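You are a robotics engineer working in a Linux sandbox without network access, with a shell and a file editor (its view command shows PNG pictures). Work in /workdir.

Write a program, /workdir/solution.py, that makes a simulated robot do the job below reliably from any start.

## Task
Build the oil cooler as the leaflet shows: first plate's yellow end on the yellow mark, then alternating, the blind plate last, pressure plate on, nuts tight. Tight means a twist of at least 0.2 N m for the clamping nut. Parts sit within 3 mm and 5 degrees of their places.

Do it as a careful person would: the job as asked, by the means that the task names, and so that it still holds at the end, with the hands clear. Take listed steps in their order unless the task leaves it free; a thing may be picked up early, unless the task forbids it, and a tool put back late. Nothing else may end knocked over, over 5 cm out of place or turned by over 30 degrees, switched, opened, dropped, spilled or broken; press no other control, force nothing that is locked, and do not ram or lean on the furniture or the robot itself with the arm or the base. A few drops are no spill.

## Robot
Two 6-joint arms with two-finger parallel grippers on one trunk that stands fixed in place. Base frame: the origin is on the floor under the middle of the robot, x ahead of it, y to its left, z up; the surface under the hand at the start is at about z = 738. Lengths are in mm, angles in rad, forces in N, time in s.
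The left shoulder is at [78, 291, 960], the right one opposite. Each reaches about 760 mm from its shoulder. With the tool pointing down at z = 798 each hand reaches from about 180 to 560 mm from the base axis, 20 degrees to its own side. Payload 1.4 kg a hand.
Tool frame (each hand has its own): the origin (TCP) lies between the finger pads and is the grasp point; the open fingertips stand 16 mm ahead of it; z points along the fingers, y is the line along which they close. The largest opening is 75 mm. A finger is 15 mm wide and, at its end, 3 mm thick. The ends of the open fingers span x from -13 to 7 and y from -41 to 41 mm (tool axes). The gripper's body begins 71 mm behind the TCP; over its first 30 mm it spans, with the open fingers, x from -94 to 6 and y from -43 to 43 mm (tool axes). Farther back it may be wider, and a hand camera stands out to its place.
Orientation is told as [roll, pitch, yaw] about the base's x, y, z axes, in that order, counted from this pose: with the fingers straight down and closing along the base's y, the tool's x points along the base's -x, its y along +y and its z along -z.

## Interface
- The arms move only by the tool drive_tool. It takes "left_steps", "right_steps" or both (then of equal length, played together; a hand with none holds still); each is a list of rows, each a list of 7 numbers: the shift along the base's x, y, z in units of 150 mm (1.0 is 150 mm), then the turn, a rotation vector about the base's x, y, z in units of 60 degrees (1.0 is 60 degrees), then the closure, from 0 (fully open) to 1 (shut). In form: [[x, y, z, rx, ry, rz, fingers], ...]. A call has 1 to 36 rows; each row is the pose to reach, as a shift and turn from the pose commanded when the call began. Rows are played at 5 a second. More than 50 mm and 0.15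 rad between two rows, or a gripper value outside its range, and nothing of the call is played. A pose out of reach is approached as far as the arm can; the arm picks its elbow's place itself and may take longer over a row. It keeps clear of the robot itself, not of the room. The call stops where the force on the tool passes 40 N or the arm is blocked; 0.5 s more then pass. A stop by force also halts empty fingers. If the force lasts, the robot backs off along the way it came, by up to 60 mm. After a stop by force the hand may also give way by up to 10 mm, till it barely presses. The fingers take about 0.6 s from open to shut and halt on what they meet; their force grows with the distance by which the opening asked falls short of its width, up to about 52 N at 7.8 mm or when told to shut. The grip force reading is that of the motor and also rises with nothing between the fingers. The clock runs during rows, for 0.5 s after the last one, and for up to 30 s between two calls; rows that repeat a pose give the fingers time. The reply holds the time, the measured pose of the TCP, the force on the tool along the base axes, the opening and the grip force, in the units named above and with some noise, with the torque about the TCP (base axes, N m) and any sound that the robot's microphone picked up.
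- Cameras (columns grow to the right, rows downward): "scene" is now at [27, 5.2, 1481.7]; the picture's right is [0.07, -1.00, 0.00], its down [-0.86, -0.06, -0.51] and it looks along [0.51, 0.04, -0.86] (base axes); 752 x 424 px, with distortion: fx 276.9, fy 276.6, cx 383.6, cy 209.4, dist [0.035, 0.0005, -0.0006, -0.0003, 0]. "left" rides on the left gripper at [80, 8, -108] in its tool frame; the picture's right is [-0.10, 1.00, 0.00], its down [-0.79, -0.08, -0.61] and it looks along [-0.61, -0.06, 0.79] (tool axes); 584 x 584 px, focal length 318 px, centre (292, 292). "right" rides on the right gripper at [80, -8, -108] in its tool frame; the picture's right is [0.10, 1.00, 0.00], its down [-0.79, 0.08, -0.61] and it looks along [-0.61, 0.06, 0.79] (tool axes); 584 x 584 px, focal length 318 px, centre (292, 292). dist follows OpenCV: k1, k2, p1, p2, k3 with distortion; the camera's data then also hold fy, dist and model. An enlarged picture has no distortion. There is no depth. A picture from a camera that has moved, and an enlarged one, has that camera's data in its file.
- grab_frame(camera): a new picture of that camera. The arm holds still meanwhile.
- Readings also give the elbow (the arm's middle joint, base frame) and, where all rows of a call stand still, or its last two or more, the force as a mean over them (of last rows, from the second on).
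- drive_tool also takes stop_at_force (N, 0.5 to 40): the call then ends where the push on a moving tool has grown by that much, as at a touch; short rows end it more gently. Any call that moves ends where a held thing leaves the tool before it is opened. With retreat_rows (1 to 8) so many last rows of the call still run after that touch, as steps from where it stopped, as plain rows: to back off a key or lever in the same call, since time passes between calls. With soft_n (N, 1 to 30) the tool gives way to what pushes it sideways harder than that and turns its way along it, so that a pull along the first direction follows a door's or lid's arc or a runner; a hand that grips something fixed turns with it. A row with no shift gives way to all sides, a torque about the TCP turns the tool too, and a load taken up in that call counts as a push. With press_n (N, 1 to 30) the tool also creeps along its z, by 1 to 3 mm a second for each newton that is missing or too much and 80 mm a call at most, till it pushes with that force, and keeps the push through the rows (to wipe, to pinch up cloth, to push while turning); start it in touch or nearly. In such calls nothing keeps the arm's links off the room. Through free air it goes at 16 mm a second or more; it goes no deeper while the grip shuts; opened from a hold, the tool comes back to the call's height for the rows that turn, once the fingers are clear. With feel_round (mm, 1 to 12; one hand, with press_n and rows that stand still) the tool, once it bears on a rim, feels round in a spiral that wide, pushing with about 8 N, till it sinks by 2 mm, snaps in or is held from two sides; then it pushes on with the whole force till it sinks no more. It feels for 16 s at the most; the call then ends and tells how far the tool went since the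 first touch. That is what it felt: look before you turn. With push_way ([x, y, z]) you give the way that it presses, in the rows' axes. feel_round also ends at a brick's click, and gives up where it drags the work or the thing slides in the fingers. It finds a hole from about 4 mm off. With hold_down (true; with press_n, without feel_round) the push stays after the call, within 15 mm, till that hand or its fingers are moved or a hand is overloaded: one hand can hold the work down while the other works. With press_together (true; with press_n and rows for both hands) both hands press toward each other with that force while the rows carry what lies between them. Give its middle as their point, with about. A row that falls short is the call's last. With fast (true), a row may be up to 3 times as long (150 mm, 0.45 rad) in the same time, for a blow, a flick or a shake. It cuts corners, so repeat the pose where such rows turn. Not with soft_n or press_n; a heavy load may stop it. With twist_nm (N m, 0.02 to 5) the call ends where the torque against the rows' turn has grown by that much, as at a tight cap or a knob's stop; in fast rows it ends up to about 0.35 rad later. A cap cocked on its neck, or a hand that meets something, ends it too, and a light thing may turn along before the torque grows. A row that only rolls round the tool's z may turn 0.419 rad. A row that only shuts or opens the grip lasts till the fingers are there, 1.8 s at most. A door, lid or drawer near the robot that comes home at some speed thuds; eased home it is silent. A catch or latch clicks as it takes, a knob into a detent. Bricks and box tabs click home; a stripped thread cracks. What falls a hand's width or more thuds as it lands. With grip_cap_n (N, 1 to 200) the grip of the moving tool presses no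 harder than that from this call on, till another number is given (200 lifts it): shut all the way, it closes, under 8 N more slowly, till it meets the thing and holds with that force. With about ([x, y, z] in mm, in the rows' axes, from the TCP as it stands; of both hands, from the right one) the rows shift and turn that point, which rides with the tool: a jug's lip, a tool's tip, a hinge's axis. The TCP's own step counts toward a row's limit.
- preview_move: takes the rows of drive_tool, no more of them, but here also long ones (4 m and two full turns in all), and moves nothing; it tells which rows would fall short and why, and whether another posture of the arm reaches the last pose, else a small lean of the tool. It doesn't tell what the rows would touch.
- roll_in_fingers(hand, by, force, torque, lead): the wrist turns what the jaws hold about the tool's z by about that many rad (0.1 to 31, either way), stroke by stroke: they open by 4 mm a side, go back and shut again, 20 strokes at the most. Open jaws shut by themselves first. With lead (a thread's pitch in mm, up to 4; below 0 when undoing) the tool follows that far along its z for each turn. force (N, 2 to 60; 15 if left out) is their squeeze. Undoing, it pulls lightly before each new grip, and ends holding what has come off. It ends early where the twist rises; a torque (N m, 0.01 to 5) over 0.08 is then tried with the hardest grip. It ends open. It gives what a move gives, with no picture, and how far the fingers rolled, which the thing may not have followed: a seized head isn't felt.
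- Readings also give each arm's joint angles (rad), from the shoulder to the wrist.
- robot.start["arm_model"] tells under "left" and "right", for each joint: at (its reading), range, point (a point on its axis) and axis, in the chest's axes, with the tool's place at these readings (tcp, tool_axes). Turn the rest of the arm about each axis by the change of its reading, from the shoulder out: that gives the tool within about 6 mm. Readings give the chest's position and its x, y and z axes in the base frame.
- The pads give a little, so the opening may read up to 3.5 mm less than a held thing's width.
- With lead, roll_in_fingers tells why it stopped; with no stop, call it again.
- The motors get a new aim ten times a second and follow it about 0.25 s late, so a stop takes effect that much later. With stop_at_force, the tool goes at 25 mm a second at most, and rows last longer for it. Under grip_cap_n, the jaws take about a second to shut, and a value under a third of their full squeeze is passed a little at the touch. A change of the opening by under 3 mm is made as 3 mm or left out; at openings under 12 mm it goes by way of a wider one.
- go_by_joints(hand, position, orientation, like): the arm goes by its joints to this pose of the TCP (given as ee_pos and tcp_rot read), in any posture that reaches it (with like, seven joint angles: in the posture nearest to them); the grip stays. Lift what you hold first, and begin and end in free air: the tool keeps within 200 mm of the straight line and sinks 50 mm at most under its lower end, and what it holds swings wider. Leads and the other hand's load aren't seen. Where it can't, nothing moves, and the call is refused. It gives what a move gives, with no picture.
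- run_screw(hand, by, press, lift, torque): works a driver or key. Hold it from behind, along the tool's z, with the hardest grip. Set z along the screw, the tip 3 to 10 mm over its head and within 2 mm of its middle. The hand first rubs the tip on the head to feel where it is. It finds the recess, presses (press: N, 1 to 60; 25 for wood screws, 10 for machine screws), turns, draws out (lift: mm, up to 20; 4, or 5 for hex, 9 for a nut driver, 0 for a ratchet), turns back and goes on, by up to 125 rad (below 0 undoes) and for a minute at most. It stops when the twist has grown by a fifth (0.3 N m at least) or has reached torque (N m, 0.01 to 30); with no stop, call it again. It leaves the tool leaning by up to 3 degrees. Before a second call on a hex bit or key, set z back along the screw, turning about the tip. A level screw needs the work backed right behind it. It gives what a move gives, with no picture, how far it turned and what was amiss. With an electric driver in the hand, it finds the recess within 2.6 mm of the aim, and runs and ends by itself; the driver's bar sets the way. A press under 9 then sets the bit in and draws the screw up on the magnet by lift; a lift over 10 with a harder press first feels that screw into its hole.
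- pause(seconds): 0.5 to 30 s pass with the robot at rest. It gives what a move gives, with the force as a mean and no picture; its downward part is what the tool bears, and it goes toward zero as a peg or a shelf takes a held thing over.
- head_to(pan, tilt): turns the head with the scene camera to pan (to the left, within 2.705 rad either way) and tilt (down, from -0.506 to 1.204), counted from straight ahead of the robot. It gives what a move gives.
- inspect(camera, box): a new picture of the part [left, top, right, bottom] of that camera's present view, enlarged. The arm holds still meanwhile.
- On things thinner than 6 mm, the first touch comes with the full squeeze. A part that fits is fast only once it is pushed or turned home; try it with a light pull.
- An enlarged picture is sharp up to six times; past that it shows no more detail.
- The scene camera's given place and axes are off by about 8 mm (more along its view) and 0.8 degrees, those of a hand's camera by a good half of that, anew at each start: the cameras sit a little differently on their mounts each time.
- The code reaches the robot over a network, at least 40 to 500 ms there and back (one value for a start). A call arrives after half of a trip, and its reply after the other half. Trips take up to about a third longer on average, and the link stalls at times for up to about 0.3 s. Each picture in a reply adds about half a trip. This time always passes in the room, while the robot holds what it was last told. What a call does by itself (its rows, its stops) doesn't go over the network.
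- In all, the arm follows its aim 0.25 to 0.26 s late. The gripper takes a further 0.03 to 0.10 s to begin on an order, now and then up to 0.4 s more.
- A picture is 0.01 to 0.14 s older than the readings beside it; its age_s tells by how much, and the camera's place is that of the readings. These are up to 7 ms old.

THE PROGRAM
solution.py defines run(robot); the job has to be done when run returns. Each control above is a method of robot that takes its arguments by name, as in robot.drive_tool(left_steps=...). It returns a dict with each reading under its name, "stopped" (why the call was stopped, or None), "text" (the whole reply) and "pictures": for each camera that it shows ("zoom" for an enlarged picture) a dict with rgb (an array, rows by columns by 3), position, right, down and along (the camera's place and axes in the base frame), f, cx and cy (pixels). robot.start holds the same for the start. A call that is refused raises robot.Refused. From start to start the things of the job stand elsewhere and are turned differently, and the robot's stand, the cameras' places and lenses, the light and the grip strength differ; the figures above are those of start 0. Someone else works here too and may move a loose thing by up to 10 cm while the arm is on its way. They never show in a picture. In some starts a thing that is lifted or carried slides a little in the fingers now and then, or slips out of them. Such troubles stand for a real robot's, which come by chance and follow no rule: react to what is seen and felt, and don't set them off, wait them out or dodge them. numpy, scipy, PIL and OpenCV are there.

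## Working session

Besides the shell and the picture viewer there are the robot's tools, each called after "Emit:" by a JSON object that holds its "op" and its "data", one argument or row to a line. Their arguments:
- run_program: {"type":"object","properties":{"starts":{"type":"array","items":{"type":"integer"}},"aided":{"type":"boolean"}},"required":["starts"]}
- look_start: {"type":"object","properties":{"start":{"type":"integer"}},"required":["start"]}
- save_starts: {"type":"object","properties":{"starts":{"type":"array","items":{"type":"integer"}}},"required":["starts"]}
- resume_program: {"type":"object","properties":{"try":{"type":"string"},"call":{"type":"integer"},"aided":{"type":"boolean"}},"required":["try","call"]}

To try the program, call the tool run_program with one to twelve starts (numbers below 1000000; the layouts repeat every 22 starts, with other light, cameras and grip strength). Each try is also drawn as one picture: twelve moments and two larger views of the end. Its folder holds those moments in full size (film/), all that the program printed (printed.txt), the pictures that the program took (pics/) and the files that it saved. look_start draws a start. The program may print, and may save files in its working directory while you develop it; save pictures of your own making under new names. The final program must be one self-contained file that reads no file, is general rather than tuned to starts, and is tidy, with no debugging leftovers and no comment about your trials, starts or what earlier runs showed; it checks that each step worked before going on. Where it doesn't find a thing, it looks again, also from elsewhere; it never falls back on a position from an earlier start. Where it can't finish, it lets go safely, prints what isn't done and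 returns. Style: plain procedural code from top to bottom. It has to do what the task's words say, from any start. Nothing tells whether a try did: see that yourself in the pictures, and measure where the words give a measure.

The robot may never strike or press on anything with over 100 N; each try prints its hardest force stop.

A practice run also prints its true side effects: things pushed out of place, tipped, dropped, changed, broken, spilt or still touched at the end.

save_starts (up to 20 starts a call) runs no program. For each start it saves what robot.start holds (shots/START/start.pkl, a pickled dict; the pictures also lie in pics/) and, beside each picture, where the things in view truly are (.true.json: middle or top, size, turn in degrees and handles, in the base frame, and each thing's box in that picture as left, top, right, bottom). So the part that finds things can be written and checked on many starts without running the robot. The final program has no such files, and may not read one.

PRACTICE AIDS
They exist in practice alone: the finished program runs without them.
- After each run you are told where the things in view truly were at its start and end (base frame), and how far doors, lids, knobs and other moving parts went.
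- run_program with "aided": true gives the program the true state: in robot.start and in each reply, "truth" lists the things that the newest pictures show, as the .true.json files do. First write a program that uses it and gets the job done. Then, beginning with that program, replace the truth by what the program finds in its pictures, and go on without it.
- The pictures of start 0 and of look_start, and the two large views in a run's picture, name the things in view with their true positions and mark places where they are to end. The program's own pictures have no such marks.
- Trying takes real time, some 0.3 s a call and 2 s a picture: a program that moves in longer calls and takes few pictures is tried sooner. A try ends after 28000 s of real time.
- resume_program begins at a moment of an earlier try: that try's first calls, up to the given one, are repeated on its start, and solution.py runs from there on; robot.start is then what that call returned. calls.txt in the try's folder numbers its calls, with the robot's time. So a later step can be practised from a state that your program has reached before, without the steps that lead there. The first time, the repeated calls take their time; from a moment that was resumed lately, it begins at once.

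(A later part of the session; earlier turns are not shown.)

```bash
cd /workdir && cat src/a_geometry.py src/c_motion.py
```

```text
"""Builds the plate oil cooler: eight channel plates, the blind plate, the pressure plate and four nuts.

Lengths are in mm and poses are 4 x 4 matrices. A part's frame lies in the middle of its top face, with x toward its
yellow end and z up. The arms are first calibrated against the cooler's base; after that every part is found with the
head camera, measured again with the hand camera, and checked once it has been put in place.
"""
import contextlib
import functools
import itertools

import cv2
import numpy as np
from numpy.linalg import inv, norm
from scipy.optimize import least_squares
from scipy.spatial.transform import Rotation

SIDE = {"left": 1.0, "right": -1.0}
OTHER = {"left": "right", "right": "left"}
DOWN = np.diag([-1.0, 1.0, -1.0])
DEG = np.pi / 180
TIP = 12.3                  # fingertips ahead of the TCP
DROOP = np.array([0, 0.004, 0.007, 0, 0, 0])      # of the joints behind their motors, under the arm's weight
BASE_HEIGHT = 52.0          # top of the cooler's base over the table
RAIL_HEIGHT = 14.0
PLATE_ON_RAILS = 16.0       # top of a plate's sheet over the table
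PLATE_STEP = 4.0
COVER_THICKNESS = 8.0
NUT_HEIGHT = 16.0
KNURL_HEIGHT = 12.0         # the nut's wide upper part; a narrower collar is under it
KNURL_RADIUS = 12.8
COLLAR_RADIUS = 8.7
COVER_TOP = 9 * PLATE_STEP + COVER_THICKNESS
PIN_HEIGHT = 64.0
STUD_HEIGHT = 57.2
ON_TIPS = {"plate": PIN_HEIGHT + 2, "cover": PIN_HEIGHT + COVER_THICKNESS, "nut": STUD_HEIGHT + NUT_HEIGHT}
PINS = [(89.0, 0.0), (-89.0, 0.0)]
STUDS = [(52.0, 37.0), (-52.0, -37.0), (-52.0, 37.0), (52.0, -37.0)]
BODIES = {"plate": [((-95, -29, -2), (95, 29, 2))],       # the boxes that a part fills, by two corners each
          "cover": [((-107, -48, -COVER_THICKNESS), (107, 48, 0)), ((-20, -7, 0), (20, 7, 26))],
          "nut": [((-12, -12, -NUT_HEIGHT), (12, 12, 0))]}

world = {}                  # the robot, the base's pose, the head camera's correction, the parts seen last
arms = {}                   # for each hand: its readings, its commanded pose and its calibration


# ---------------------------------------------------------------- geometry

def rot(vector):
    return cv2.Rodrigues(np.array(vector, float))[0]


def rotvec(R):
    return Rotation.from_matrix(R).as_rotvec()


def rx(angle):
    return rot([angle, 0, 0])


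def ry(angle):
    return rot([0, angle, 0])


def rz(angle):
    return rot([0, 0, angle])


def pose(place=(0, 0, 0), R=np.eye(3)):
    T = np.eye(4)
    T[:3, :3], T[:3, 3] = R, place
    return T


def raised(T, height):
    return pose([0, 0, height]) @ T


def heading(T):
    return np.arctan2(T[1, 0], T[0, 0])


def levelled(T):
    return pose(T[:3, 3], rz(heading(T)))


def apply(T, points):
    return np.asarray(points, float) @ T[:3, :3].T + T[:3, 3]


def nudge(T, change):
    return T @ pose(change[:3], rot(change[3:]))


def gap(A, B):
    """The shift and turn that lead from A to B, in A's axes."""
    D = inv(A) @ B
    return np.r_[D[:3, 3], rotvec(D[:3, :3])]


def corners(low, high):
    return list(itertools.product(*zip(low, high)))


def tilt_of(T):
    return np.arccos(np.clip(T[2, 2], -1, 1))


def resting_nut(spot, R):
    """The pose of a nut with the axes R that touches the floor, with the middle of its knurl over a spot there."""
    rims = [(KNURL_RADIUS, 0), (KNURL_RADIUS, KNURL_HEIGHT), (COLLAR_RADIUS, NUT_HEIGHT)]
    height = max(radius * np.sin(tilt_of(R)) + depth * R[2, 2] for radius, depth in rims)
    return pose(np.add(spot, [*R[:2, 2] * KNURL_HEIGHT / 2, height]), R)


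def unit(vectors):
    return vectors / (norm(vectors, axis=-1, keepdims=True) + 1e-12)


def forward(hand, q):
    """The tool's pose for six joint angles."""
    s, forearm = SIDE[hand], 1.811 - q[1] - q[2]
    pitch = ry(q[1] + q[2] + q[3] - np.pi)
    R = pitch @ rx(s * (q[4] - np.pi / 2)) @ rz(s * q[5]) @ DOWN
    wrist = [20 + 264 * np.sin(q[1]) + 252.2 * np.cos(forearm), 0, 264 * np.cos(q[1]) + 252.2 * np.sin(forearm)]
    return pose([60, 300 * s, 960], rz(-s * q[0])) @ pose(wrist - 74 * pitch[:, 2] + R @ [44, 0, 166.3], R)


def inverse(hand, T):
    """The joint angles for a pose of the tool, and how many mm the arm could stretch further."""
    s, R = SIDE[hand], T[:3, :3]
    wrist = T[:3, 3] - R @ [44, 0, 166.3] - [60, 300 * s, 960]
    azimuth = np.arctan2(wrist[1], wrist[0])
    M = rz(-azimuth) @ R @ DOWN
    pitch, lean, roll = np.arctan2(M[0, 2], M[2, 2]), -np.arcsin(M[1, 2]), np.arctan2(M[1, 0], M[1, 1])
    out, up = np.hypot(wrist[0], wrist[1]) - 20 + 74 * np.sin(pitch), wrist[2] + 74 * np.cos(pitch)
    span = np.hypot(out, up)
    bend = np.arccos(np.clip((span ** 2 - 264 ** 2 - 252.2 ** 2) / (2 * 264 * 252.2), -1, 1))
    rise = np.arctan2(up, out) + np.arctan2(252.2 * np.sin(bend), 264 + 252.2 * np.cos(bend))
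    shoulder, elbow = np.pi / 2 - rise, 1.811 - np.pi / 2 + bend
    q = [-s * azimuth, shoulder, elbow, pitch + np.pi - shoulder - elbow, np.pi / 2 + s * lean, s * roll]
    return np.array(q), 516.2 - span


@functools.cache
def alignment(hand):
    """For a rad of offset in each joint, the shift and turn of the whole arm that best make up for it at the work."""
    moves, errors = [], []
    for corner in corners((300, 150 * SIDE[hand], 800), (450, 450 * SIDE[hand], 1000)):
        q = inverse(hand, pose(corner, DOWN))[0]
        *moved, place = [forward(hand, q + step)[:3, 3] for step in np.eye(7, 6) / 1e4]
        moves.append(np.c_[np.eye(3), np.cross(np.eye(3), place).T])
        errors.append((place - moved).T * 1e4)
    return np.linalg.lstsq(np.vstack(moves), np.vstack(errors), rcond=None)[0]


def offsets_at(hand, read):
    """How far the joints truly stand from their readings.

    Their own offsets show little in the TCP's place, as if the arm had been aligned with the work afterward. A
    stretched arm cannot bend enough for that, so there the offsets show more."""
    own, T = arms[hand]["offsets"], forward(hand, read)
    step = (inverse(hand, nudge(pose(), alignment(hand) @ own / 1e3) @ T)[0] - inverse(hand, T)[0]) * 1e3
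    return own + DROOP + step / max(1, np.abs(step).max() / 0.16)


def as_read(hand, q):
    """The readings at which the joints truly stand at q."""
    read = q
    for _ in range(3):
        read = q - offsets_at(hand, read)
    return read


def reserves(hand, T):
    """How far a pose lies within the arm's stretch, the wrist's bend and its roll; below zero it is out of reach."""
    q, stretch = inverse(hand, T)
    read = as_read(hand, q) if stretch > 0 else q
    wrist = [1.48, 2.02] - np.maximum(np.abs(read), np.abs(q) - 0.04)[[3, 5]]
    return stretch - 64.5 * max(0.22, 0.28 + q[2] - read[2]) ** 2, *200 * wrist


def spare_reach(hand, T):
    return min(reserves(hand, T))


# ---------------------------------------------------------------- moving the arms

FRICTION = np.array([0.0055, 0.013, 0.007, 0.0045, 0.005, 0.0045])     # how far each joint trails its command
STIFFNESS = np.array([80.0, 80.0, 80.0, 10.0, 10.0, 10.0])             # N m per rad of each joint
LEVER = np.array([480.0, 520.0, 330.0, 240.0, 170.0, 90.0])            # mm at the work per rad of each joint
PLAY = 0.0024                                                          # of the first joint, behind its motor
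WEIGHTS = {"plate": 0.5, "cover": 4.2, "nut": 0.4}


class Trouble(Exception):
    """A step did not go as it should have."""


class Unseen(Trouble):
    """A camera did not find what it was to look at."""


class Missing(Trouble):
    """The part that comes next is not among those seen."""


class Moved(Trouble):
    """A part does not lie where the grip that was chosen can take it."""


def play_left(turned):
    """The share of the first joint's lag that remains after a turn: a quick swing takes most of it up."""
    return 0.3 if abs(turned) > 1.5 * DEG else 1.0


def keep_pose(hand, T):
    arm = arms[hand]
    turned = inverse(hand, T)[0][0] - inverse(hand, arm.get("read", T))[0][0]
    arm.update(read=T, play=np.clip(arm["play"] - turned, -PLAY, PLAY) * play_left(turned))


def keep_readings(reply):
    for hand, arm in arms.items():
        R = Rotation.from_euler("xyz", reply[hand + "_tcp_rot"]).as_matrix() @ DOWN
        keep_pose(hand, pose(reply[hand + "_ee_pos"], R))
        arm.update(opening=reply[hand + "_gripper_width"], torque=np.array(reply[hand + "_torque"]))


def readings(hand):
    return inverse(hand, arms[hand]["read"])[0] + [arms[hand]["play"], 0, 0, 0, 0, 0]


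def joints(hand):
    return readings(hand) + offsets_at(hand, readings(hand))


def tool_pose(hand):
    """Where the tool truly is, by the readings and the calibration."""
    return forward(hand, joints(hand))


def between(A, B, step=30.0, turn=0.12):
    """Poses along the straight way from A to B, without A."""
    shift, spin = B[:3, 3] - A[:3, 3], rotvec(B[:3, :3] @ A[:3, :3].T)
    n = max(1, int(np.ceil(max(norm(shift) / step, norm(spin) / turn))))
    return [pose(A[:3, 3] + shift * k / n, rot(spin * k / n) @ A[:3, :3]) for k in range(1, n + 1)]


def command(hand, aims, **options):
    """Plays commanded poses; tells why the robot stopped, or None."""
    arm = arms[hand]
    pace = 2 if options.get("fast") else 1
    aims = [T for A, B in zip([arm["aim"]] + aims, aims) for T in between(A, B, 48, 0.148 * pace)]
    for first in range(0, len(aims), 36):
        part, now = aims[first:first + 36], arm["aim"]
        rows = [[*(T[:3, 3] - now[:3, 3]) / 150, *rotvec(T[:3, :3] @ now[:3, :3].T) / (60 * DEG), arm["closure"]]
                for T in part]
        reply = world["robot"].drive_tool(**{hand + "_steps": np.round(rows, 6).tolist()}, **options)
        keep_readings(reply)
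        arm["aim"] = part[-1]
        if reply["stopped"] or "out of reach" in reply["text"]:
            note("STOPPED", hand, reply["text"])  #dbg
            arm["aim"] = arm["read"]
            return reply["stopped"] or "the pose was not reached"
    return None


def sag(hand, q):
    """How far the joints give way to each newton that hangs from the fingertips."""
    heights = [apply(forward(hand, q + step), [0, 0, TIP])[2] for step in np.eye(7, 6) / 1000]
    return (heights[6] - np.array(heights[:6])) / STIFFNESS


def follow(hand, path, **options):
    """Takes the tool along true poses, leading each joint by its friction and its load."""
    arm = arms[hand]
    start = passed = joints(hand)
    way, aims = np.zeros(6), []
    for T in path:
        q = inverse(hand, T)[0]
        moves = np.abs(q - passed) * LEVER > 0.4
        way = np.where(moves, np.sign(q - passed) * [play_left(2 * (q - passed)[0]), 1, 1, 1, 1, 1], way)
        passed = np.where(moves, q, passed)
        aims.append(forward(hand, as_read(hand, q) + arm["bias"] + FRICTION * way - arm["load"] * sag(hand, q)))
    stopped = command(hand, aims, **options)
    trace("follow", hand=hand, start=start, q=q, end=joints(hand), bias=arm["bias"].copy(), way=way, n=len(path), load=arm["load"])  #dbg
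    if stopped:
        raise Trouble(f"the {hand} arm was stopped: {stopped}")
    return (q - joints(hand)) * np.abs(way)


def glide(hand, path):
    """Follows a path through free air, and learns from how far the joints end short of it."""
    arm, short = arms[hand], follow(hand, path)
    arm["bias"] = np.clip(arm["bias"] + 0.15 * np.clip(short, -0.012, 0.012), -0.025, 0.025)


def move(hand, T, step=30.0):
    glide(hand, between(tool_pose(hand), T, step))


def miss(hand, T):
    """How far the tool is off T: sideways, in height, and by its turn at 50 mm from the TCP."""
    now = tool_pose(hand)
    return np.array([norm((now - T)[:2, 3]), abs((now - T)[2, 3]), 50 * norm(gap(now, T)[3:])])


def settle(hand, T, within=(1.0, 1.5, 0.7), tries=8):
    """Goes to T through free air and corrects until the tool rests there."""
    for _ in range(tries):
        if np.all(miss(hand, T) < within):
            return
        move(hand, T, 15.0)


def set_fingers(hand, opening):
    arm = arms[hand]
    arm["closure"] = 1 - opening / 75
    command(hand, [arm["aim"]] * 2)


def facing(yaw, tilt=0.0):
    """The tool's axes: turned by yaw from straight down and tilted about the closing line (camera down if < 0)."""
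    return rz(yaw) @ DOWN @ ry(tilt)


def within_reach(hand, T, pivot=None):
    """T, brought within the arm's reach: leaned about the pivot if there is one, else drawn toward the shoulder."""
    inward = unit(np.array([60 - T[0, 3], 300 * SIDE[hand] - T[1, 3], 0]))
    for step in range(150):
        stretch, bend, roll = reserves(hand, T)
        if bend < 0 or (stretch < 0 and pivot is not None and step < 30):
            about = pose(T[:3, 3] if pivot is None else pivot)
            T = about @ pose(R=rot(0.5 * DEG * np.cross([0, 0, 1], inward))) @ inv(about) @ T
        elif stretch < 0:
            T = pose(max(1, -stretch) * inward) @ T
        elif roll < -2:
            T = T @ pose(R=rz(0.5 * DEG * SIDE[hand] * np.sign(inverse(hand, T)[0][5])))
        else:
            break
    return T


def travel(hand, goal, height):
    """Rises to the height, crosses over there by the way that the wrist can turn, and sinks to the goal."""
    now = tool_pose(hand)
    A, B = [within_reach(hand, raised(T, max(0, height - T[2, 3]))) for T in (now, goal)]
    yaw_a, yaw_b = [SIDE[hand] * (q[5] - q[0]) for q in (inverse(hand, A)[0], inverse(hand, B)[0])]
    lean_a, lean_b = rz(-yaw_a) @ A[:3, :3], rz(-yaw_b) @ B[:3, :3]
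    shift, spin = B[:3, 3] - A[:3, 3], rotvec(lean_b @ lean_a.T)
    n = 1 + int(max(norm(shift) / 40, np.hypot(yaw_b - yaw_a, norm(spin)) / 0.135))
    across = [pose(A[:3, 3] + k * shift, rz(yaw_a + k * (yaw_b - yaw_a)) @ rot(k * spin) @ lean_a)
              for k in np.arange(1, n + 1) / n]
    glide(hand, [within_reach(hand, T) for T in between(now, A) + [A] + across + between(B, goal)])


def parking_pose(hand):
    return pose([190, 530 * SIDE[hand], 1005], DOWN)


def is_parked(hand):
    return norm((tool_pose(hand) - parking_pose(hand))[:3, 3]) < 50


def park(hand):
    if not is_parked(hand):
        travel(hand, parking_pose(hand), 980)
```

```bash
cd /workdir && cat src/d_looking.py src/e_planning.py
```

```text
# ---------------------------------------------------------------- looking and calibrating

def zoom_box(pic, place, width):
    """The part of a picture that shows so many mm around a place."""
    rows, cols = pic["rgb"].shape[:2]
    depth = apply(inv(pic["pose"]), place)[2]
    half = min(pic["f"] * width / depth, cols) / 2 * np.array([1, rows / cols])
    middle = np.clip(project(pic, pose(), place), half, [cols, rows] - half)
    return [int(round(edge)) for edge in (*(middle - half), *(middle + half))]


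def fetch_picture(camera, box=None):
    robot = world["robot"]
    reply = robot.grab_frame(camera=camera) if box is None else robot.inspect(camera=camera, box=box)
    return next(iter(reply["pictures"].values()))


def scene_picture(place, width):
    picture = fetch_picture("scene", zoom_box(world["scene"], place, width))
    return prepare(picture, world["scene"]["pose"])


def hand_picture(hand, box=None):
    arm = arms[hand]
    picture = fetch_picture(hand, box)
    keep_pose(hand, camera_pose(picture) @ inv(arm["given mount"]))
    tool = tool_pose(hand)
    return mask_gripper(prepare(picture, tool @ arm["mount"]), tool, arm["opening"])


def viewpoint(hand, place, R, distance, above=0.25):
    """The tool's pose with axes R from which its camera sees a place, so many rad above the picture's middle."""
    mount = arms[hand]["mount"]
    seen = apply(mount, distance * np.array([0, -np.sin(above), np.cos(above)]))
    return within_reach(hand, pose(place - R @ seen, R), place)


def find_base():
    """Finds the cooler's base with the head camera and levels that camera by it."""
    model = base_shape()
    for pan, tilt, higher in ((0.0, 1.0, 0), (0.25, 0.9, -30), (-0.25, 0.9, 30)):
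        keep_readings(world["robot"].head_to(pan=pan, tilt=tilt))
        world["robot"].pause(seconds=0.5)
        picture = fetch_picture("scene")
        world["scene"] = prepare(picture, camera_pose(picture))
        middle = pose([500, 0, 738 + BASE_HEIGHT + higher])
        pic = scene_picture(middle[:3, 3], 1100)
        guesses = search(pic, model, middle, (180, 400), np.arange(0, 360, 4) * DEG, 3, 2.5)
        rough, _ = best_fit(pic, model, guesses, (20, 20, 20, 0.02, 0.02, 0.1))
        pic = scene_picture(rough[:3, 3], 400)
        guesses = [along_sight(pic, levelled(rough), height) for height in (0, -15, 15)]
        base, quality = best_fit(pic, model, guesses, (20, 20, 20, 0.03, 0.03, 0.1))
        if quality > 0.72:
            world["base"], world["base in scene"] = levelled(base), inv(pic["pose"]) @ base
            return
    raise Trouble("the cooler's base was not found")


def measure_mount(hand):
    """Finds how the camera sits on the hand from the outline of the open fingers."""
    arm = arms[hand]
    pic = prepare(fetch_picture(hand), arm["given mount"])
    guesses = [pose(pic["pose"][:3, :3] @ [right, down, along])
               for down in (0, -6, 6) for right in (0, -6, 6) for along in (0, 12, -12, 25, -25, 40)]
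    tool, quality = best_fit(pic, finger_shape(arm["opening"]), guesses, (6, 6, 8, 0.008, 0.008, 0.008),
                             (20, 12, 8, 5, 3, 2, 2))
    note("fingers", hand, gap(pose(), tool), quality)  #dbg
    if quality > 0.72:
        arm["mount"] = inv(tool) @ arm["given mount"]
        arm["fingers"].append(inv(arm["mount"])[:3, 3])


def solve_calibration(views, first_base):
    """Fits the base's pose, the joints' offsets and the cameras' mounts to all views of the base."""
    def adopt(x):
        world["base"] = nudge(first_base, [*x[:3], 0, 0, x[3]])
        for arm, part in zip(arms.values(), x[4:].reshape(2, 12)):
            arm["offsets"], arm["mount"] = part[:6], nudge(arm["given mount"], part[6:])

    def misfit(x):
        adopt(x * spread)
        seen = [gap(world["base"], forward(hand, q + offsets_at(hand, q)) @ arms[hand]["mount"] @ base)
                / [0.8, 0.8, 0.5, 0.003, 0.003, 0.003] for hand, q, base in views]
        fingers = [apply(arm["mount"], tcp) / 0.2 for arm in arms.values() for tcp in arm["fingers"]]
        return np.concatenate([x] + seen + fingers)

    spread = np.array([15, 15, 15, 0.015] + ([0.02] * 3 + [0.05, 0.05, 0.03] + [5] * 3 + [0.01] * 3) * 2)
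    result = least_squares(misfit, np.zeros(28))
    adopt(result.x * spread)
    note("calibration", np.abs(result.fun[28:]).max(), world["base"][:3, 3], [(a["offsets"] / DEG, gap(a["given mount"], a["mount"])[:3], [apply(a["mount"], t) for t in a["fingers"]]) for a in arms.values()])  #dbg
    world["table"] = world["base"][2, 3] - BASE_HEIGHT
    world["scene"]["pose"] = world["base"] @ inv(world["base in scene"])


def calibrate():
    """Each hand looks at the base from several sides."""
    first_base, model, views = world["base"], base_shape(), []
    stations = [(-20, 10, 0, 330), (-30, -15, 0, 340), (-90, -10, 0, 310), (-120, -15, 30, 310), (-90, 0, 30, 340),
                (-60, -15, 15, 340), (60, 15, 30, 320), (30, 15, 30, 310)]
    for hand, s in SIDE.items():
        for yaw, tilt, pitch, distance in stations:
            base, R = world["base"], ry(-pitch * DEG) @ facing(s * yaw * DEG, tilt * DEG)
            travel(hand, viewpoint(hand, base[:3, 3], R, distance), base[2, 3] + 130)
            if len(arms[hand]["fingers"]) < 2:
                measure_mount(hand)
            pic = hand_picture(hand)
            guesses = itertools.chain([base], (T for height in (0, -20, 20, -40, 40) for T in search(
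                pic, model, raised(base, height), (80, 80), np.arange(-12, 13, 2) * DEG, 1, 2.5)))
            seen, quality = best_fit(pic, model, guesses, (30, 30, 30, 0.1, 0.1, 0.1), (16, 12, 8, 8, 5, 3, 2, 2))
            note("view", hand, quality, gap(base, seen))  #dbg
            if quality > 0.75:
                views.append((hand, readings(hand), inv(pic["pose"]) @ seen))
                solve_calibration(views, first_base)
        if sum(view[0] == hand for view in views) < 3:
            raise Trouble(f"the {hand} hand's camera did not find the base")
        park(hand)


def views_by_hand():
    """Each hand looks behind the cooler and over its own side of the table."""
    base, views = world["base"], []
    for hand, s in SIDE.items():
        for x, y, yaw, tilt, distance in ((100, 0, -80, 15, 320), (0, 330, 0, 10, 400)):
            middle = pose([base[0, 3] + x, base[1, 3] + s * y, world["table"]])
            goal = viewpoint(hand, middle[:3, 3], facing(s * yaw * DEG, tilt * DEG), distance)
            travel(hand, within_reach(hand, raised(goal, max(0, base[2, 3] + 110 - goal[2, 3]))), base[2, 3] + 130)
            views.append((middle, hand_picture(hand)))
        park(hand)
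    return views


def is_on_cooler(pic, T):
    """Whether a plate or cover that was seen at T is one on the cooler; its distance may have been misjudged."""
    base, top = world["base"], world["top"][1][2, 3] if world["top"] else 0
    heights, half = (range(0, 80, 10), (110, 45)) if T[2, 3] > base[2, 3] - 10 else ([top], (20, 20))
    return any(np.all(np.abs(gap(base, along_sight(pic, T, base[2, 3] + up - T[2, 3]))[:2]) < half) for up in heights)


def survey(by_hand=False):
    """Finds the loose parts with the head camera, and with the hands' too if asked; gives the pictures."""
    for hand in SIDE:
        park(hand)
    middles = [pose([500, world["base"][1, 3] + side, world["table"]]) for side in (0, 340, -340)]
    views = [(middle, scene_picture(middle[:3, 3], 780)) for middle in middles]
    views += views_by_hand() if by_hand else []
    world["parts"] = {"plate": [], "cover": [], "nut": []}
    for kind, height, turns, count in (("plate", PLATE_ON_RAILS, np.arange(0, 360, 5) * DEG, 10),
                                       ("cover", COVER_THICKNESS, np.arange(0, 180, 4) * DEG, 3)):
        seen = [(quality, T, pic) for middle, pic in views
                for T, quality in find_lying(pic, kind, raised(middle, height), (280, 340), turns, count)
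                if quality > 0.7]
        for _, T, pic in sorted(seen, key=lambda sight: -sight[0]):
            known = any(norm(T[:3, 3] - part["pose"][:3, 3]) < 15 for part in world["parts"][kind])
            if not known and not is_on_cooler(pic, T):
                world["parts"][kind].append(dict(pose=T, blind=kind == "plate" and is_blind(pic, T)))
    survey_nuts(views, by_hand)
    note("SURVEY", [(kind, [(p["pose"], p["blind"]) for p in parts]) for kind, parts in world["parts"].items()], world["studs taken"])  #dbg
    return [pic for _, pic in views]


def without_parts(pic, margin):
    """The picture without what the cooler and the known parts hide."""
    for to_block, half in obstacles():
        pic = mask_out(pic, inv(to_block), corners(-half - margin, half + margin))
    return pic


def nut_sightings(views, count):
    """Spots on the table or on the fitted cover where there may be a nut, the likeliest first."""
    floors = [(middle, (230, 220), pic, without_parts(pic, -2)) for middle, pic in views]
    if world["top"] and world["top"][0] == "cover":
        floors.insert(0, (raised(world["base"], COVER_TOP), (110, 55), views[0][1], views[0][1]))
    for finder, height in ((search_bores, NUT_HEIGHT), (search_brass, 10)):
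        for floor, radius, pic, searched in floors:
            for T in finder(searched, raised(floor, height), radius, count):
                if not world["clutter"] or room_over(T[None, :3, 3], False)[0] <= RAIL_HEIGHT:
                    yield raised(T, -height)[:3, 3], pic


def survey_nuts(views, thorough):
    """Looks closely at the sightings, at all of them or until the nuts are found, and notes which nuts are on studs."""
    nuts, world["studs taken"] = [], []
    for spot, pic in nut_sightings(views, 12 if thorough else 6):
        if any(norm(along_sight(pic, T, spot[2] + 12 - T[2, 3])[:2, 3] - spot[:2]) < 18 for T, _ in nuts):
            continue
        nut, sureness = identify_nut(scene_picture(spot, 380) if norm(pic["pose"][:3, 3] - spot) > 600 else pic, spot)
        note("sighting", spot, nut, sureness)  #dbg
        if sureness > (0.55 if thorough else 0.66) and all(norm((nut - T)[:3, 3]) > 8 for T, _ in nuts):
            nuts.append((nut, sureness))
        if sum(sureness > 0.72 for _, sureness in nuts) == len(STUDS) and not thorough:
            break
    for T, _ in sorted(nuts, key=lambda nut: -nut[1])[:len(STUDS)]:
        under = [stud for stud in STUDS if norm(gap(world["base"], T)[:2] - stud) < 11 and tilt_of(T) < 25 * DEG]
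        world["studs taken"] += under
        if not under:
            world["parts"]["nut"].append(dict(pose=T, blind=False))


def map_clutter(pics):
    """Notes how much room to leave over the plates' rails and over other bright things, such as racks and leaflets.

    There are two maps: one leaves a margin around these things, the other none."""
    def disc(cells):
        return cv2.getStructuringElement(cv2.MORPH_ELLIPSE, (cells, cells))

    middle, green = pose([500, world["base"][1, 3], world["table"] + 30]), 0
    for pic in pics:
        top, free = from_above(without_parts(pic, 6), middle, (320, 760), 2.0)
        green = np.maximum(green, top[..., 1] * free)
    bright = cv2.morphologyEx(np.uint8(green > 1.4 * np.median(green[green > 0])), cv2.MORPH_CLOSE, disc(15))
    cv2.drawContours(bright, cv2.findContours(bright, cv2.RETR_EXTERNAL, cv2.CHAIN_APPROX_NONE)[0], -1, 1, -1)
    bright = cv2.morphologyEx(bright, cv2.MORPH_OPEN, disc(19))
    heights = 175.0 * cv2.erode(bright, disc(11))
    for part, x in itertools.product(world["parts"]["plate"], (55, -55)):
        ends = (apply(inv(middle) @ part["pose"], [(x, -44, 0), (x, 44, 0)])[:, :2] + (320, 760)) / 2
        heights = np.maximum(heights, cv2.polylines(0 * heights, [np.int32(ends.round())], False, RAIL_HEIGHT, 8))
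    maps = [np.float32(np.pad(np.maximum(heights, 40 * grow(bright, disc(7))), 1)) for grow in (cv2.dilate, cv2.erode)]
    world["clutter"] = middle[:2, 3] - (322, 762), *maps
    cv2.imwrite("clutter.png", np.uint8(np.dstack([green, green, np.maximum(green, 255 * (heights > 0))])))  #dbg


def room_over(points, with_margin):
    """How high over the table a hand has to stay at these points."""
    corner, wide, tight = world["clutter"]
    return sample(wide if with_margin else tight, (points[None, :, :2] - corner) / 2)[0]


def begin(robot):
    world.update({"robot": robot, "top": None, "studs taken": [], "clutter": None})
    for hand in SIDE:
        arms[hand] = dict(offsets=np.zeros(6), bias=np.zeros(6), play=0.0, load=0.0, closure=0.0, fingers=[], grip=None,
                          failed=[])
    keep_readings(robot.start)
    for hand, arm in arms.items():
        arm["aim"], arm["view"] = arm["read"], robot.start["pictures"][hand]
        arm["given mount"] = arm["mount"] = inv(arm["read"]) @ camera_pose(arm["view"])


# ---------------------------------------------------------------- choosing grips

OUT_OF_REACH = 1000.0       # the least that a pose costs which the arm cannot take
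FAILURE = 25.0              # what a grip costs more for each time that it has failed


def cheapest(ways, is_possible):
    """Of ways that begin with their cost, the cheapest one within reach that is possible, or None."""
    return next((way for way in sorted(ways, key=lambda way: way[0])
                 if way[0] < OUT_OF_REACH and is_possible(*way[1:])), None)


def block(T, low, high):
    """An obstacle: a box between two corners in the frame T."""
    return inv(T @ pose(np.add(low, high) / 2)), np.subtract(high, low) / 2


def obstacles(without=None):
    """The cooler as far as it is built, and the loose parts."""
    base = world["base"]
    blocks = [block(base, (-115, -55, -BASE_HEIGHT), (115, 55, -44)), block(base, (-110, -50, -44), (110, 50, 0))]
    blocks += [block(base, (x - 4, y - 4, 0), (x + 4, y + 4, PIN_HEIGHT)) for x, y in PINS]
    blocks += [block(base, (x - 4, y - 4, 0), (x + 4, y + 4, STUD_HEIGHT)) for x, y in STUDS]
    placed = [(kind, part["pose"]) for kind, parts in world["parts"].items() for part in parts if part is not without]
    if world["top"]:
        placed.append((world["top"][0], base @ world["top"][1]))
    return blocks + [block(T, *box) for kind, T in placed for box in BODIES[kind]]


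@functools.cache
def hand_points(hand, opening):
    """Points on the fingers, the gripper's body, the wrist and the camera, in the tool's frame."""
    points = []
    for up in np.arange(0, 80, 5.0):
        back = np.interp(up, [0, 6, 26, 41, 51, 66], [-4, -11, -28, -43, -54, -94])
        thick = np.interp(up, [0, 26, 63], [2, 7, 25])
        points += [(x, s * (opening / 2 + y), TIP - up) for x in np.linspace(back, 6, 2 + int((6 - back) / 8))
                   for y in np.linspace(0, thick, 2 + int(thick / 10)) for s in (1, -1)]
    points += itertools.product(np.linspace(-94, 6, 11), np.linspace(-50, 50, 11), (-65, -90))
    points += [(-44 + 38 * np.cos(a), 38 * np.sin(a), z) for a in np.arange(0, 6.2, 0.39) for z in range(-260, -90, 20)]
    points += itertools.product(range(9, 100, 10), 8 * SIDE[hand] + np.array([-13, 0, 13]), (-103, -129))
    return np.array(points, float)


def clearance(points, blocks):
    beyond = [np.abs(apply(T, points)) - half for T, half in blocks]
    return min((norm(np.maximum(d, 0), axis=1) + np.minimum(d.max(1), 0)).min() for d in beyond)


def make_grip(spot, yaw, tilt, lean, width, slack, cost, final):
    """A way to hold a part: the tool's pose in the part's frame, with the higher fingertip at the spot's depth.

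    A final grip leaves free what has to go onto the cooler; the others only serve to bring a part nearer."""
    upright = rz(yaw * DEG) @ rx(lean * DEG)
    R, opening = upright @ facing(0, tilt * DEG), width + slack
    tips = np.array(spot, float) - upright[:, 2] * opening / 2 * abs(np.tan(lean * DEG))
    lowest = tips[2] - np.abs(R[2, :2]) @ [5, opening / 2 + 2]
    tips += upright[:, 2] * max(0, 0.5 - PLATE_ON_RAILS - lowest)
    return dict(hold=pose(tips - R @ [1, 0, TIP], R), up=upright[:, 2], width=width * np.cos(lean * DEG),
                opening=opening, lean=abs(lean), cost=cost, final=final)


GRIPS = {
    "plate": [make_grip((0, 0, -5), yaw, tilt, lean, 58, 12, abs(tilt + 20) / 10 + abs(lean), tilt < -8)
              for yaw in (0, 180) for tilt in (-31, -26, -20, -14, 0, 15) for lean in (0, 5, -5)]
    + [make_grip((x, 0, -2.5), yaw, tilt, 0, 58, 12, 30 + abs(tilt) / 10 + abs(x) / 10, False)
       for x in (0, 25, -25) for yaw in (0, 180) for tilt in (-30, -15, 0, 15, 25)]
    + [make_grip((end * 91.7, y, -6), 90 - 90 * end, tilt, lean, 23.6, 7,
                 10 + abs(tilt + 10) / 10 + lean ** 2 / 20, False)
       for end in (1, -1) for y in (17.2, -17.2) for tilt in range(-20, 31, 10) for lean in range(-22, 23, 2)],
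    "cover": [make_grip((0, 0, 9), yaw, tilt, 0, 14, 24, abs(tilt + 20) / 10, True)
              for yaw in (0, 180) for tilt in range(-45, 1, 5)]
    + [make_grip((0, 0, 9), yaw, tilt, 0, 40, 18, 10 + abs(tilt + 10) / 10, True)
       for yaw in (90, 270) for tilt in range(-40, 1, 10)],
    "nut": [make_grip((0, 0, -9), yaw, tilt, 0, 26, 14, abs(tilt + 15) / 10, True)
            for yaw in range(0, 360, 15) for tilt in (0, -8, -15, -22, -28, -34, -40)]}


def strain(hand, T):
    """What working at a pose costs: the arm is the less exact, the more it is stretched."""
    spare = spare_reach(hand, T)
    return OUT_OF_REACH - 10 * spare if spare < 0 else 8 * np.exp(-spare / 10)


def taking(hand, grip, T):
    """What it costs to take a part at T; a grip counts the more, the more often it has failed there."""
    tool = T @ grip["hold"]
    return strain(hand, tool) + FAILURE * sum(norm((tool - failed)[:3, 3]) < 12 for failed in arms[hand]["failed"])


def is_clear(hand, grip, T, blocks, margin=4.0):
    """Whether the hand can come down on a part at T without touching anything else."""
    points = apply(T @ grip["hold"], hand_points(hand, grip["opening"]))
    return (np.all(points[:, 2] > world["table"] + room_over(points, margin > 0) + margin - 6)
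            and all(clearance(points + height * T[:3, :3] @ grip["up"], blocks) > margin for height in (0, 25)))


def has_room(kind, T, blocks, margin=8.0):
    (left, near, bottom), (right, far, _) = BODIES[kind][0]
    underside = list(itertools.product(np.linspace(left, right, 20), np.linspace(near, far, 5), (bottom,)))
    return clearance(apply(T, underside), blocks) > margin


def low_way(hand, grip, hold, A, B, blocks):
    """The tool's path that takes a plate from A to B without lifting it further, or None if things are in its way.

    It runs straight, or with a bend around the cooler's end."""
    base, bends = world["base"], [raised(A, max(0, (B - A)[2, 3]))]
    (_, y, z), (x, _, _) = apply(inv(base), [bends[0][:3, 3], B[:3, 3]])
    bends += [pose(apply(base, [x + wider * np.sign(x), y + farther * np.sign(y), z]), rz(turn * DEG) @ A[:3, :3])
              for farther in (0, 10) for turn in (0, 8, -8) for wider in (30, 55, 10)]
    for bend in bends if norm(gap(A, B)[3:]) < 1 else ():
        path = [within_reach(hand, T @ hold) for T in between(A, bend, 22) + between(bend, B, 22)]
        if all(has_room("plate", T, blocks, 6) and is_clear(hand, grip, T, blocks) for T in path @ inv(hold)):
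            return path
    return None


def over_seat(base, seat, height, roll=0.0):
    """A part's pose at a height over the base and above its seat, rolled about the base's long axis."""
    return base @ pose([*seat[:2, 3], height], rx(roll) @ seat[:3, :3])


def seating(hand, kind, hold, seats, height=None):
    """The cheapest way to bring a held part onto one of its seats: cost, seat, and the roll that the reach asks for."""
    most, height = {"plate": 8, "cover": 2, "nut": 0}[kind], height or ON_TIPS[kind] + 8
    ways = [(strain(hand, over_seat(world["base"], seat, height, roll * DEG) @ hold) + 0.6 * abs(roll),
             seat, roll * DEG) for seat in seats for roll in range(-most, most + 1)]
    return min(ways, key=lambda way: way[0])


def plan(kind, parts, seats, margin):
    """The next move toward getting one of the parts onto a seat: part, hand, grip, and a place to put it down first
    if no hand can do it well in one go. None if there is no such move."""
    finals = [(grip["cost"] + seating(hand, kind, grip["hold"], seats)[0], hand, grip)
              for hand in SIDE for grip in GRIPS[kind] if grip["final"]]
    others = [(grip["cost"] + FAILURE, hand, grip) for hand in SIDE for grip in GRIPS[kind] if not grip["lean"]]

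    def best_grip(T, blocks, choice):
        grips = [(cost + taking(hand, grip, T), hand, grip) for cost, hand, grip in choice if cost < OUT_OF_REACH]
        return cheapest(grips, lambda hand, grip: is_clear(hand, grip, T, blocks, margin))

    def is_possible(part, hand, grip, rest):
        return rest is None or all(is_clear(hand, grip, T, obstacles(part), margin) for T in (part["pose"], rest))

    ways = [(way[0] + norm((world["base"] - part["pose"])[:3, 3]) / 30, part, *way[1:], None) for part in parts
            if (way := best_grip(part["pose"], obstacles(part), finals))]
    for part in parts if all(way[0] > 2 * FAILURE for way in ways) else ():
        blocks = obstacles(part)
        rests = [(way[0] + norm((T - part["pose"])[:3, 3]) / 50, norm(gap(part["pose"], T)[3:]), T)
                 for T in free_rests(kind, blocks) if (way := best_grip(T, blocks, finals + others))]
        for hand, grip in itertools.product(SIDE, GRIPS[kind]):
            first = grip["cost"] + taking(hand, grip, part["pose"])
            if first < OUT_OF_REACH:
                ways += [(first + turn * (1 + grip["lean"] ** 2 / 10) + strain(hand, T @ grip["hold"]) + then,
                          part, hand, grip, T) for then, turn, T in rests]
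    way = cheapest(ways, is_possible)
    return way and way[1:]


def plan_righting(nuts, margin):
    """A move that tips a fallen nut toward upright, or at least brings it to where a hand can do so; or None."""
    yaws, tilts, ways = np.arange(0, 360, 15) * DEG, np.arange(-42, 31, 12) * DEG, []

    def around(nut, yaw, tilt):
        R = facing(yaw, tilt)
        return pose(apply(nut, [0, 0, -KNURL_HEIGHT / 2]) - R @ [1, 0, TIP - 2], R)

    def grip_on(nut, yaw, tilt):
        return dict(hold=inv(nut) @ around(nut, yaw, tilt), up=nut[2, :3], width=26, opening=40, final=False)

    def tipping_place(hand, T, blocks):
        ends = tilts[[0, -1]]
        places = [(sum(strain(hand, around(rest, yaw, end)) for end in ends) + norm((rest - T)[:3, 3]) / 100, rest, yaw)
                  for rest in world["rests"]["nut"] if has_room("nut", rest, blocks) for yaw in yaws]
        return cheapest(places, lambda rest, yaw: all(
            is_clear(hand, grip_on(rest, yaw, end), rest, blocks, margin + 3) for end in ends))

    for nut, hand in itertools.product(nuts, SIDE):
        T = nut["pose"]
        across = yaws if abs(T[2, 2]) > 0.99 else np.arctan2(T[1, 2], T[0, 2]) + np.array([0, np.pi])
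        place = tipping_place(hand, T, obstacles(nut))
        for yaw, tilt, end in itertools.product(across, tilts, tilts) if place else ():
            grip = grip_on(T, yaw, tilt)
            rest = resting_nut(apply(place[1], [0, 0, -NUT_HEIGHT]), facing(place[2], end) @ grip["hold"][:3, :3].T)
            quarters = np.searchsorted([33, 112], tilt_of(rest) / DEG)       # of a turn, that it will settle at
            cost = place[0] + taking(hand, grip, T) + 100 * quarters + abs(tilt_of(rest) / DEG - 90 * quarters)
            ways.append((cost, nut, hand, grip, rest))
    way = cheapest(ways, lambda nut, hand, grip, _: is_clear(hand, grip, nut["pose"], obstacles(nut), margin))
    return way and way[1:]


def next_move(kind, parts, seats):
    for margin in (4.0, 1.0, 0.0):
        way = plan(kind, parts, seats, margin) or (kind == "nut" and plan_righting(parts, margin))
        if way:
            return way
    raise Missing(f"no {kind} was found that a hand can get at")


def free_rests(kind, blocks):
    """Poses where a part can be put down for a while: places that other parts have left."""
    return [T @ pose(R=rz(turn)) for T in world["rests"][kind] if has_room(kind, T, blocks)
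            for turn in np.arange(0, 360, 45 if kind == "nut" else 180) * DEG]
```

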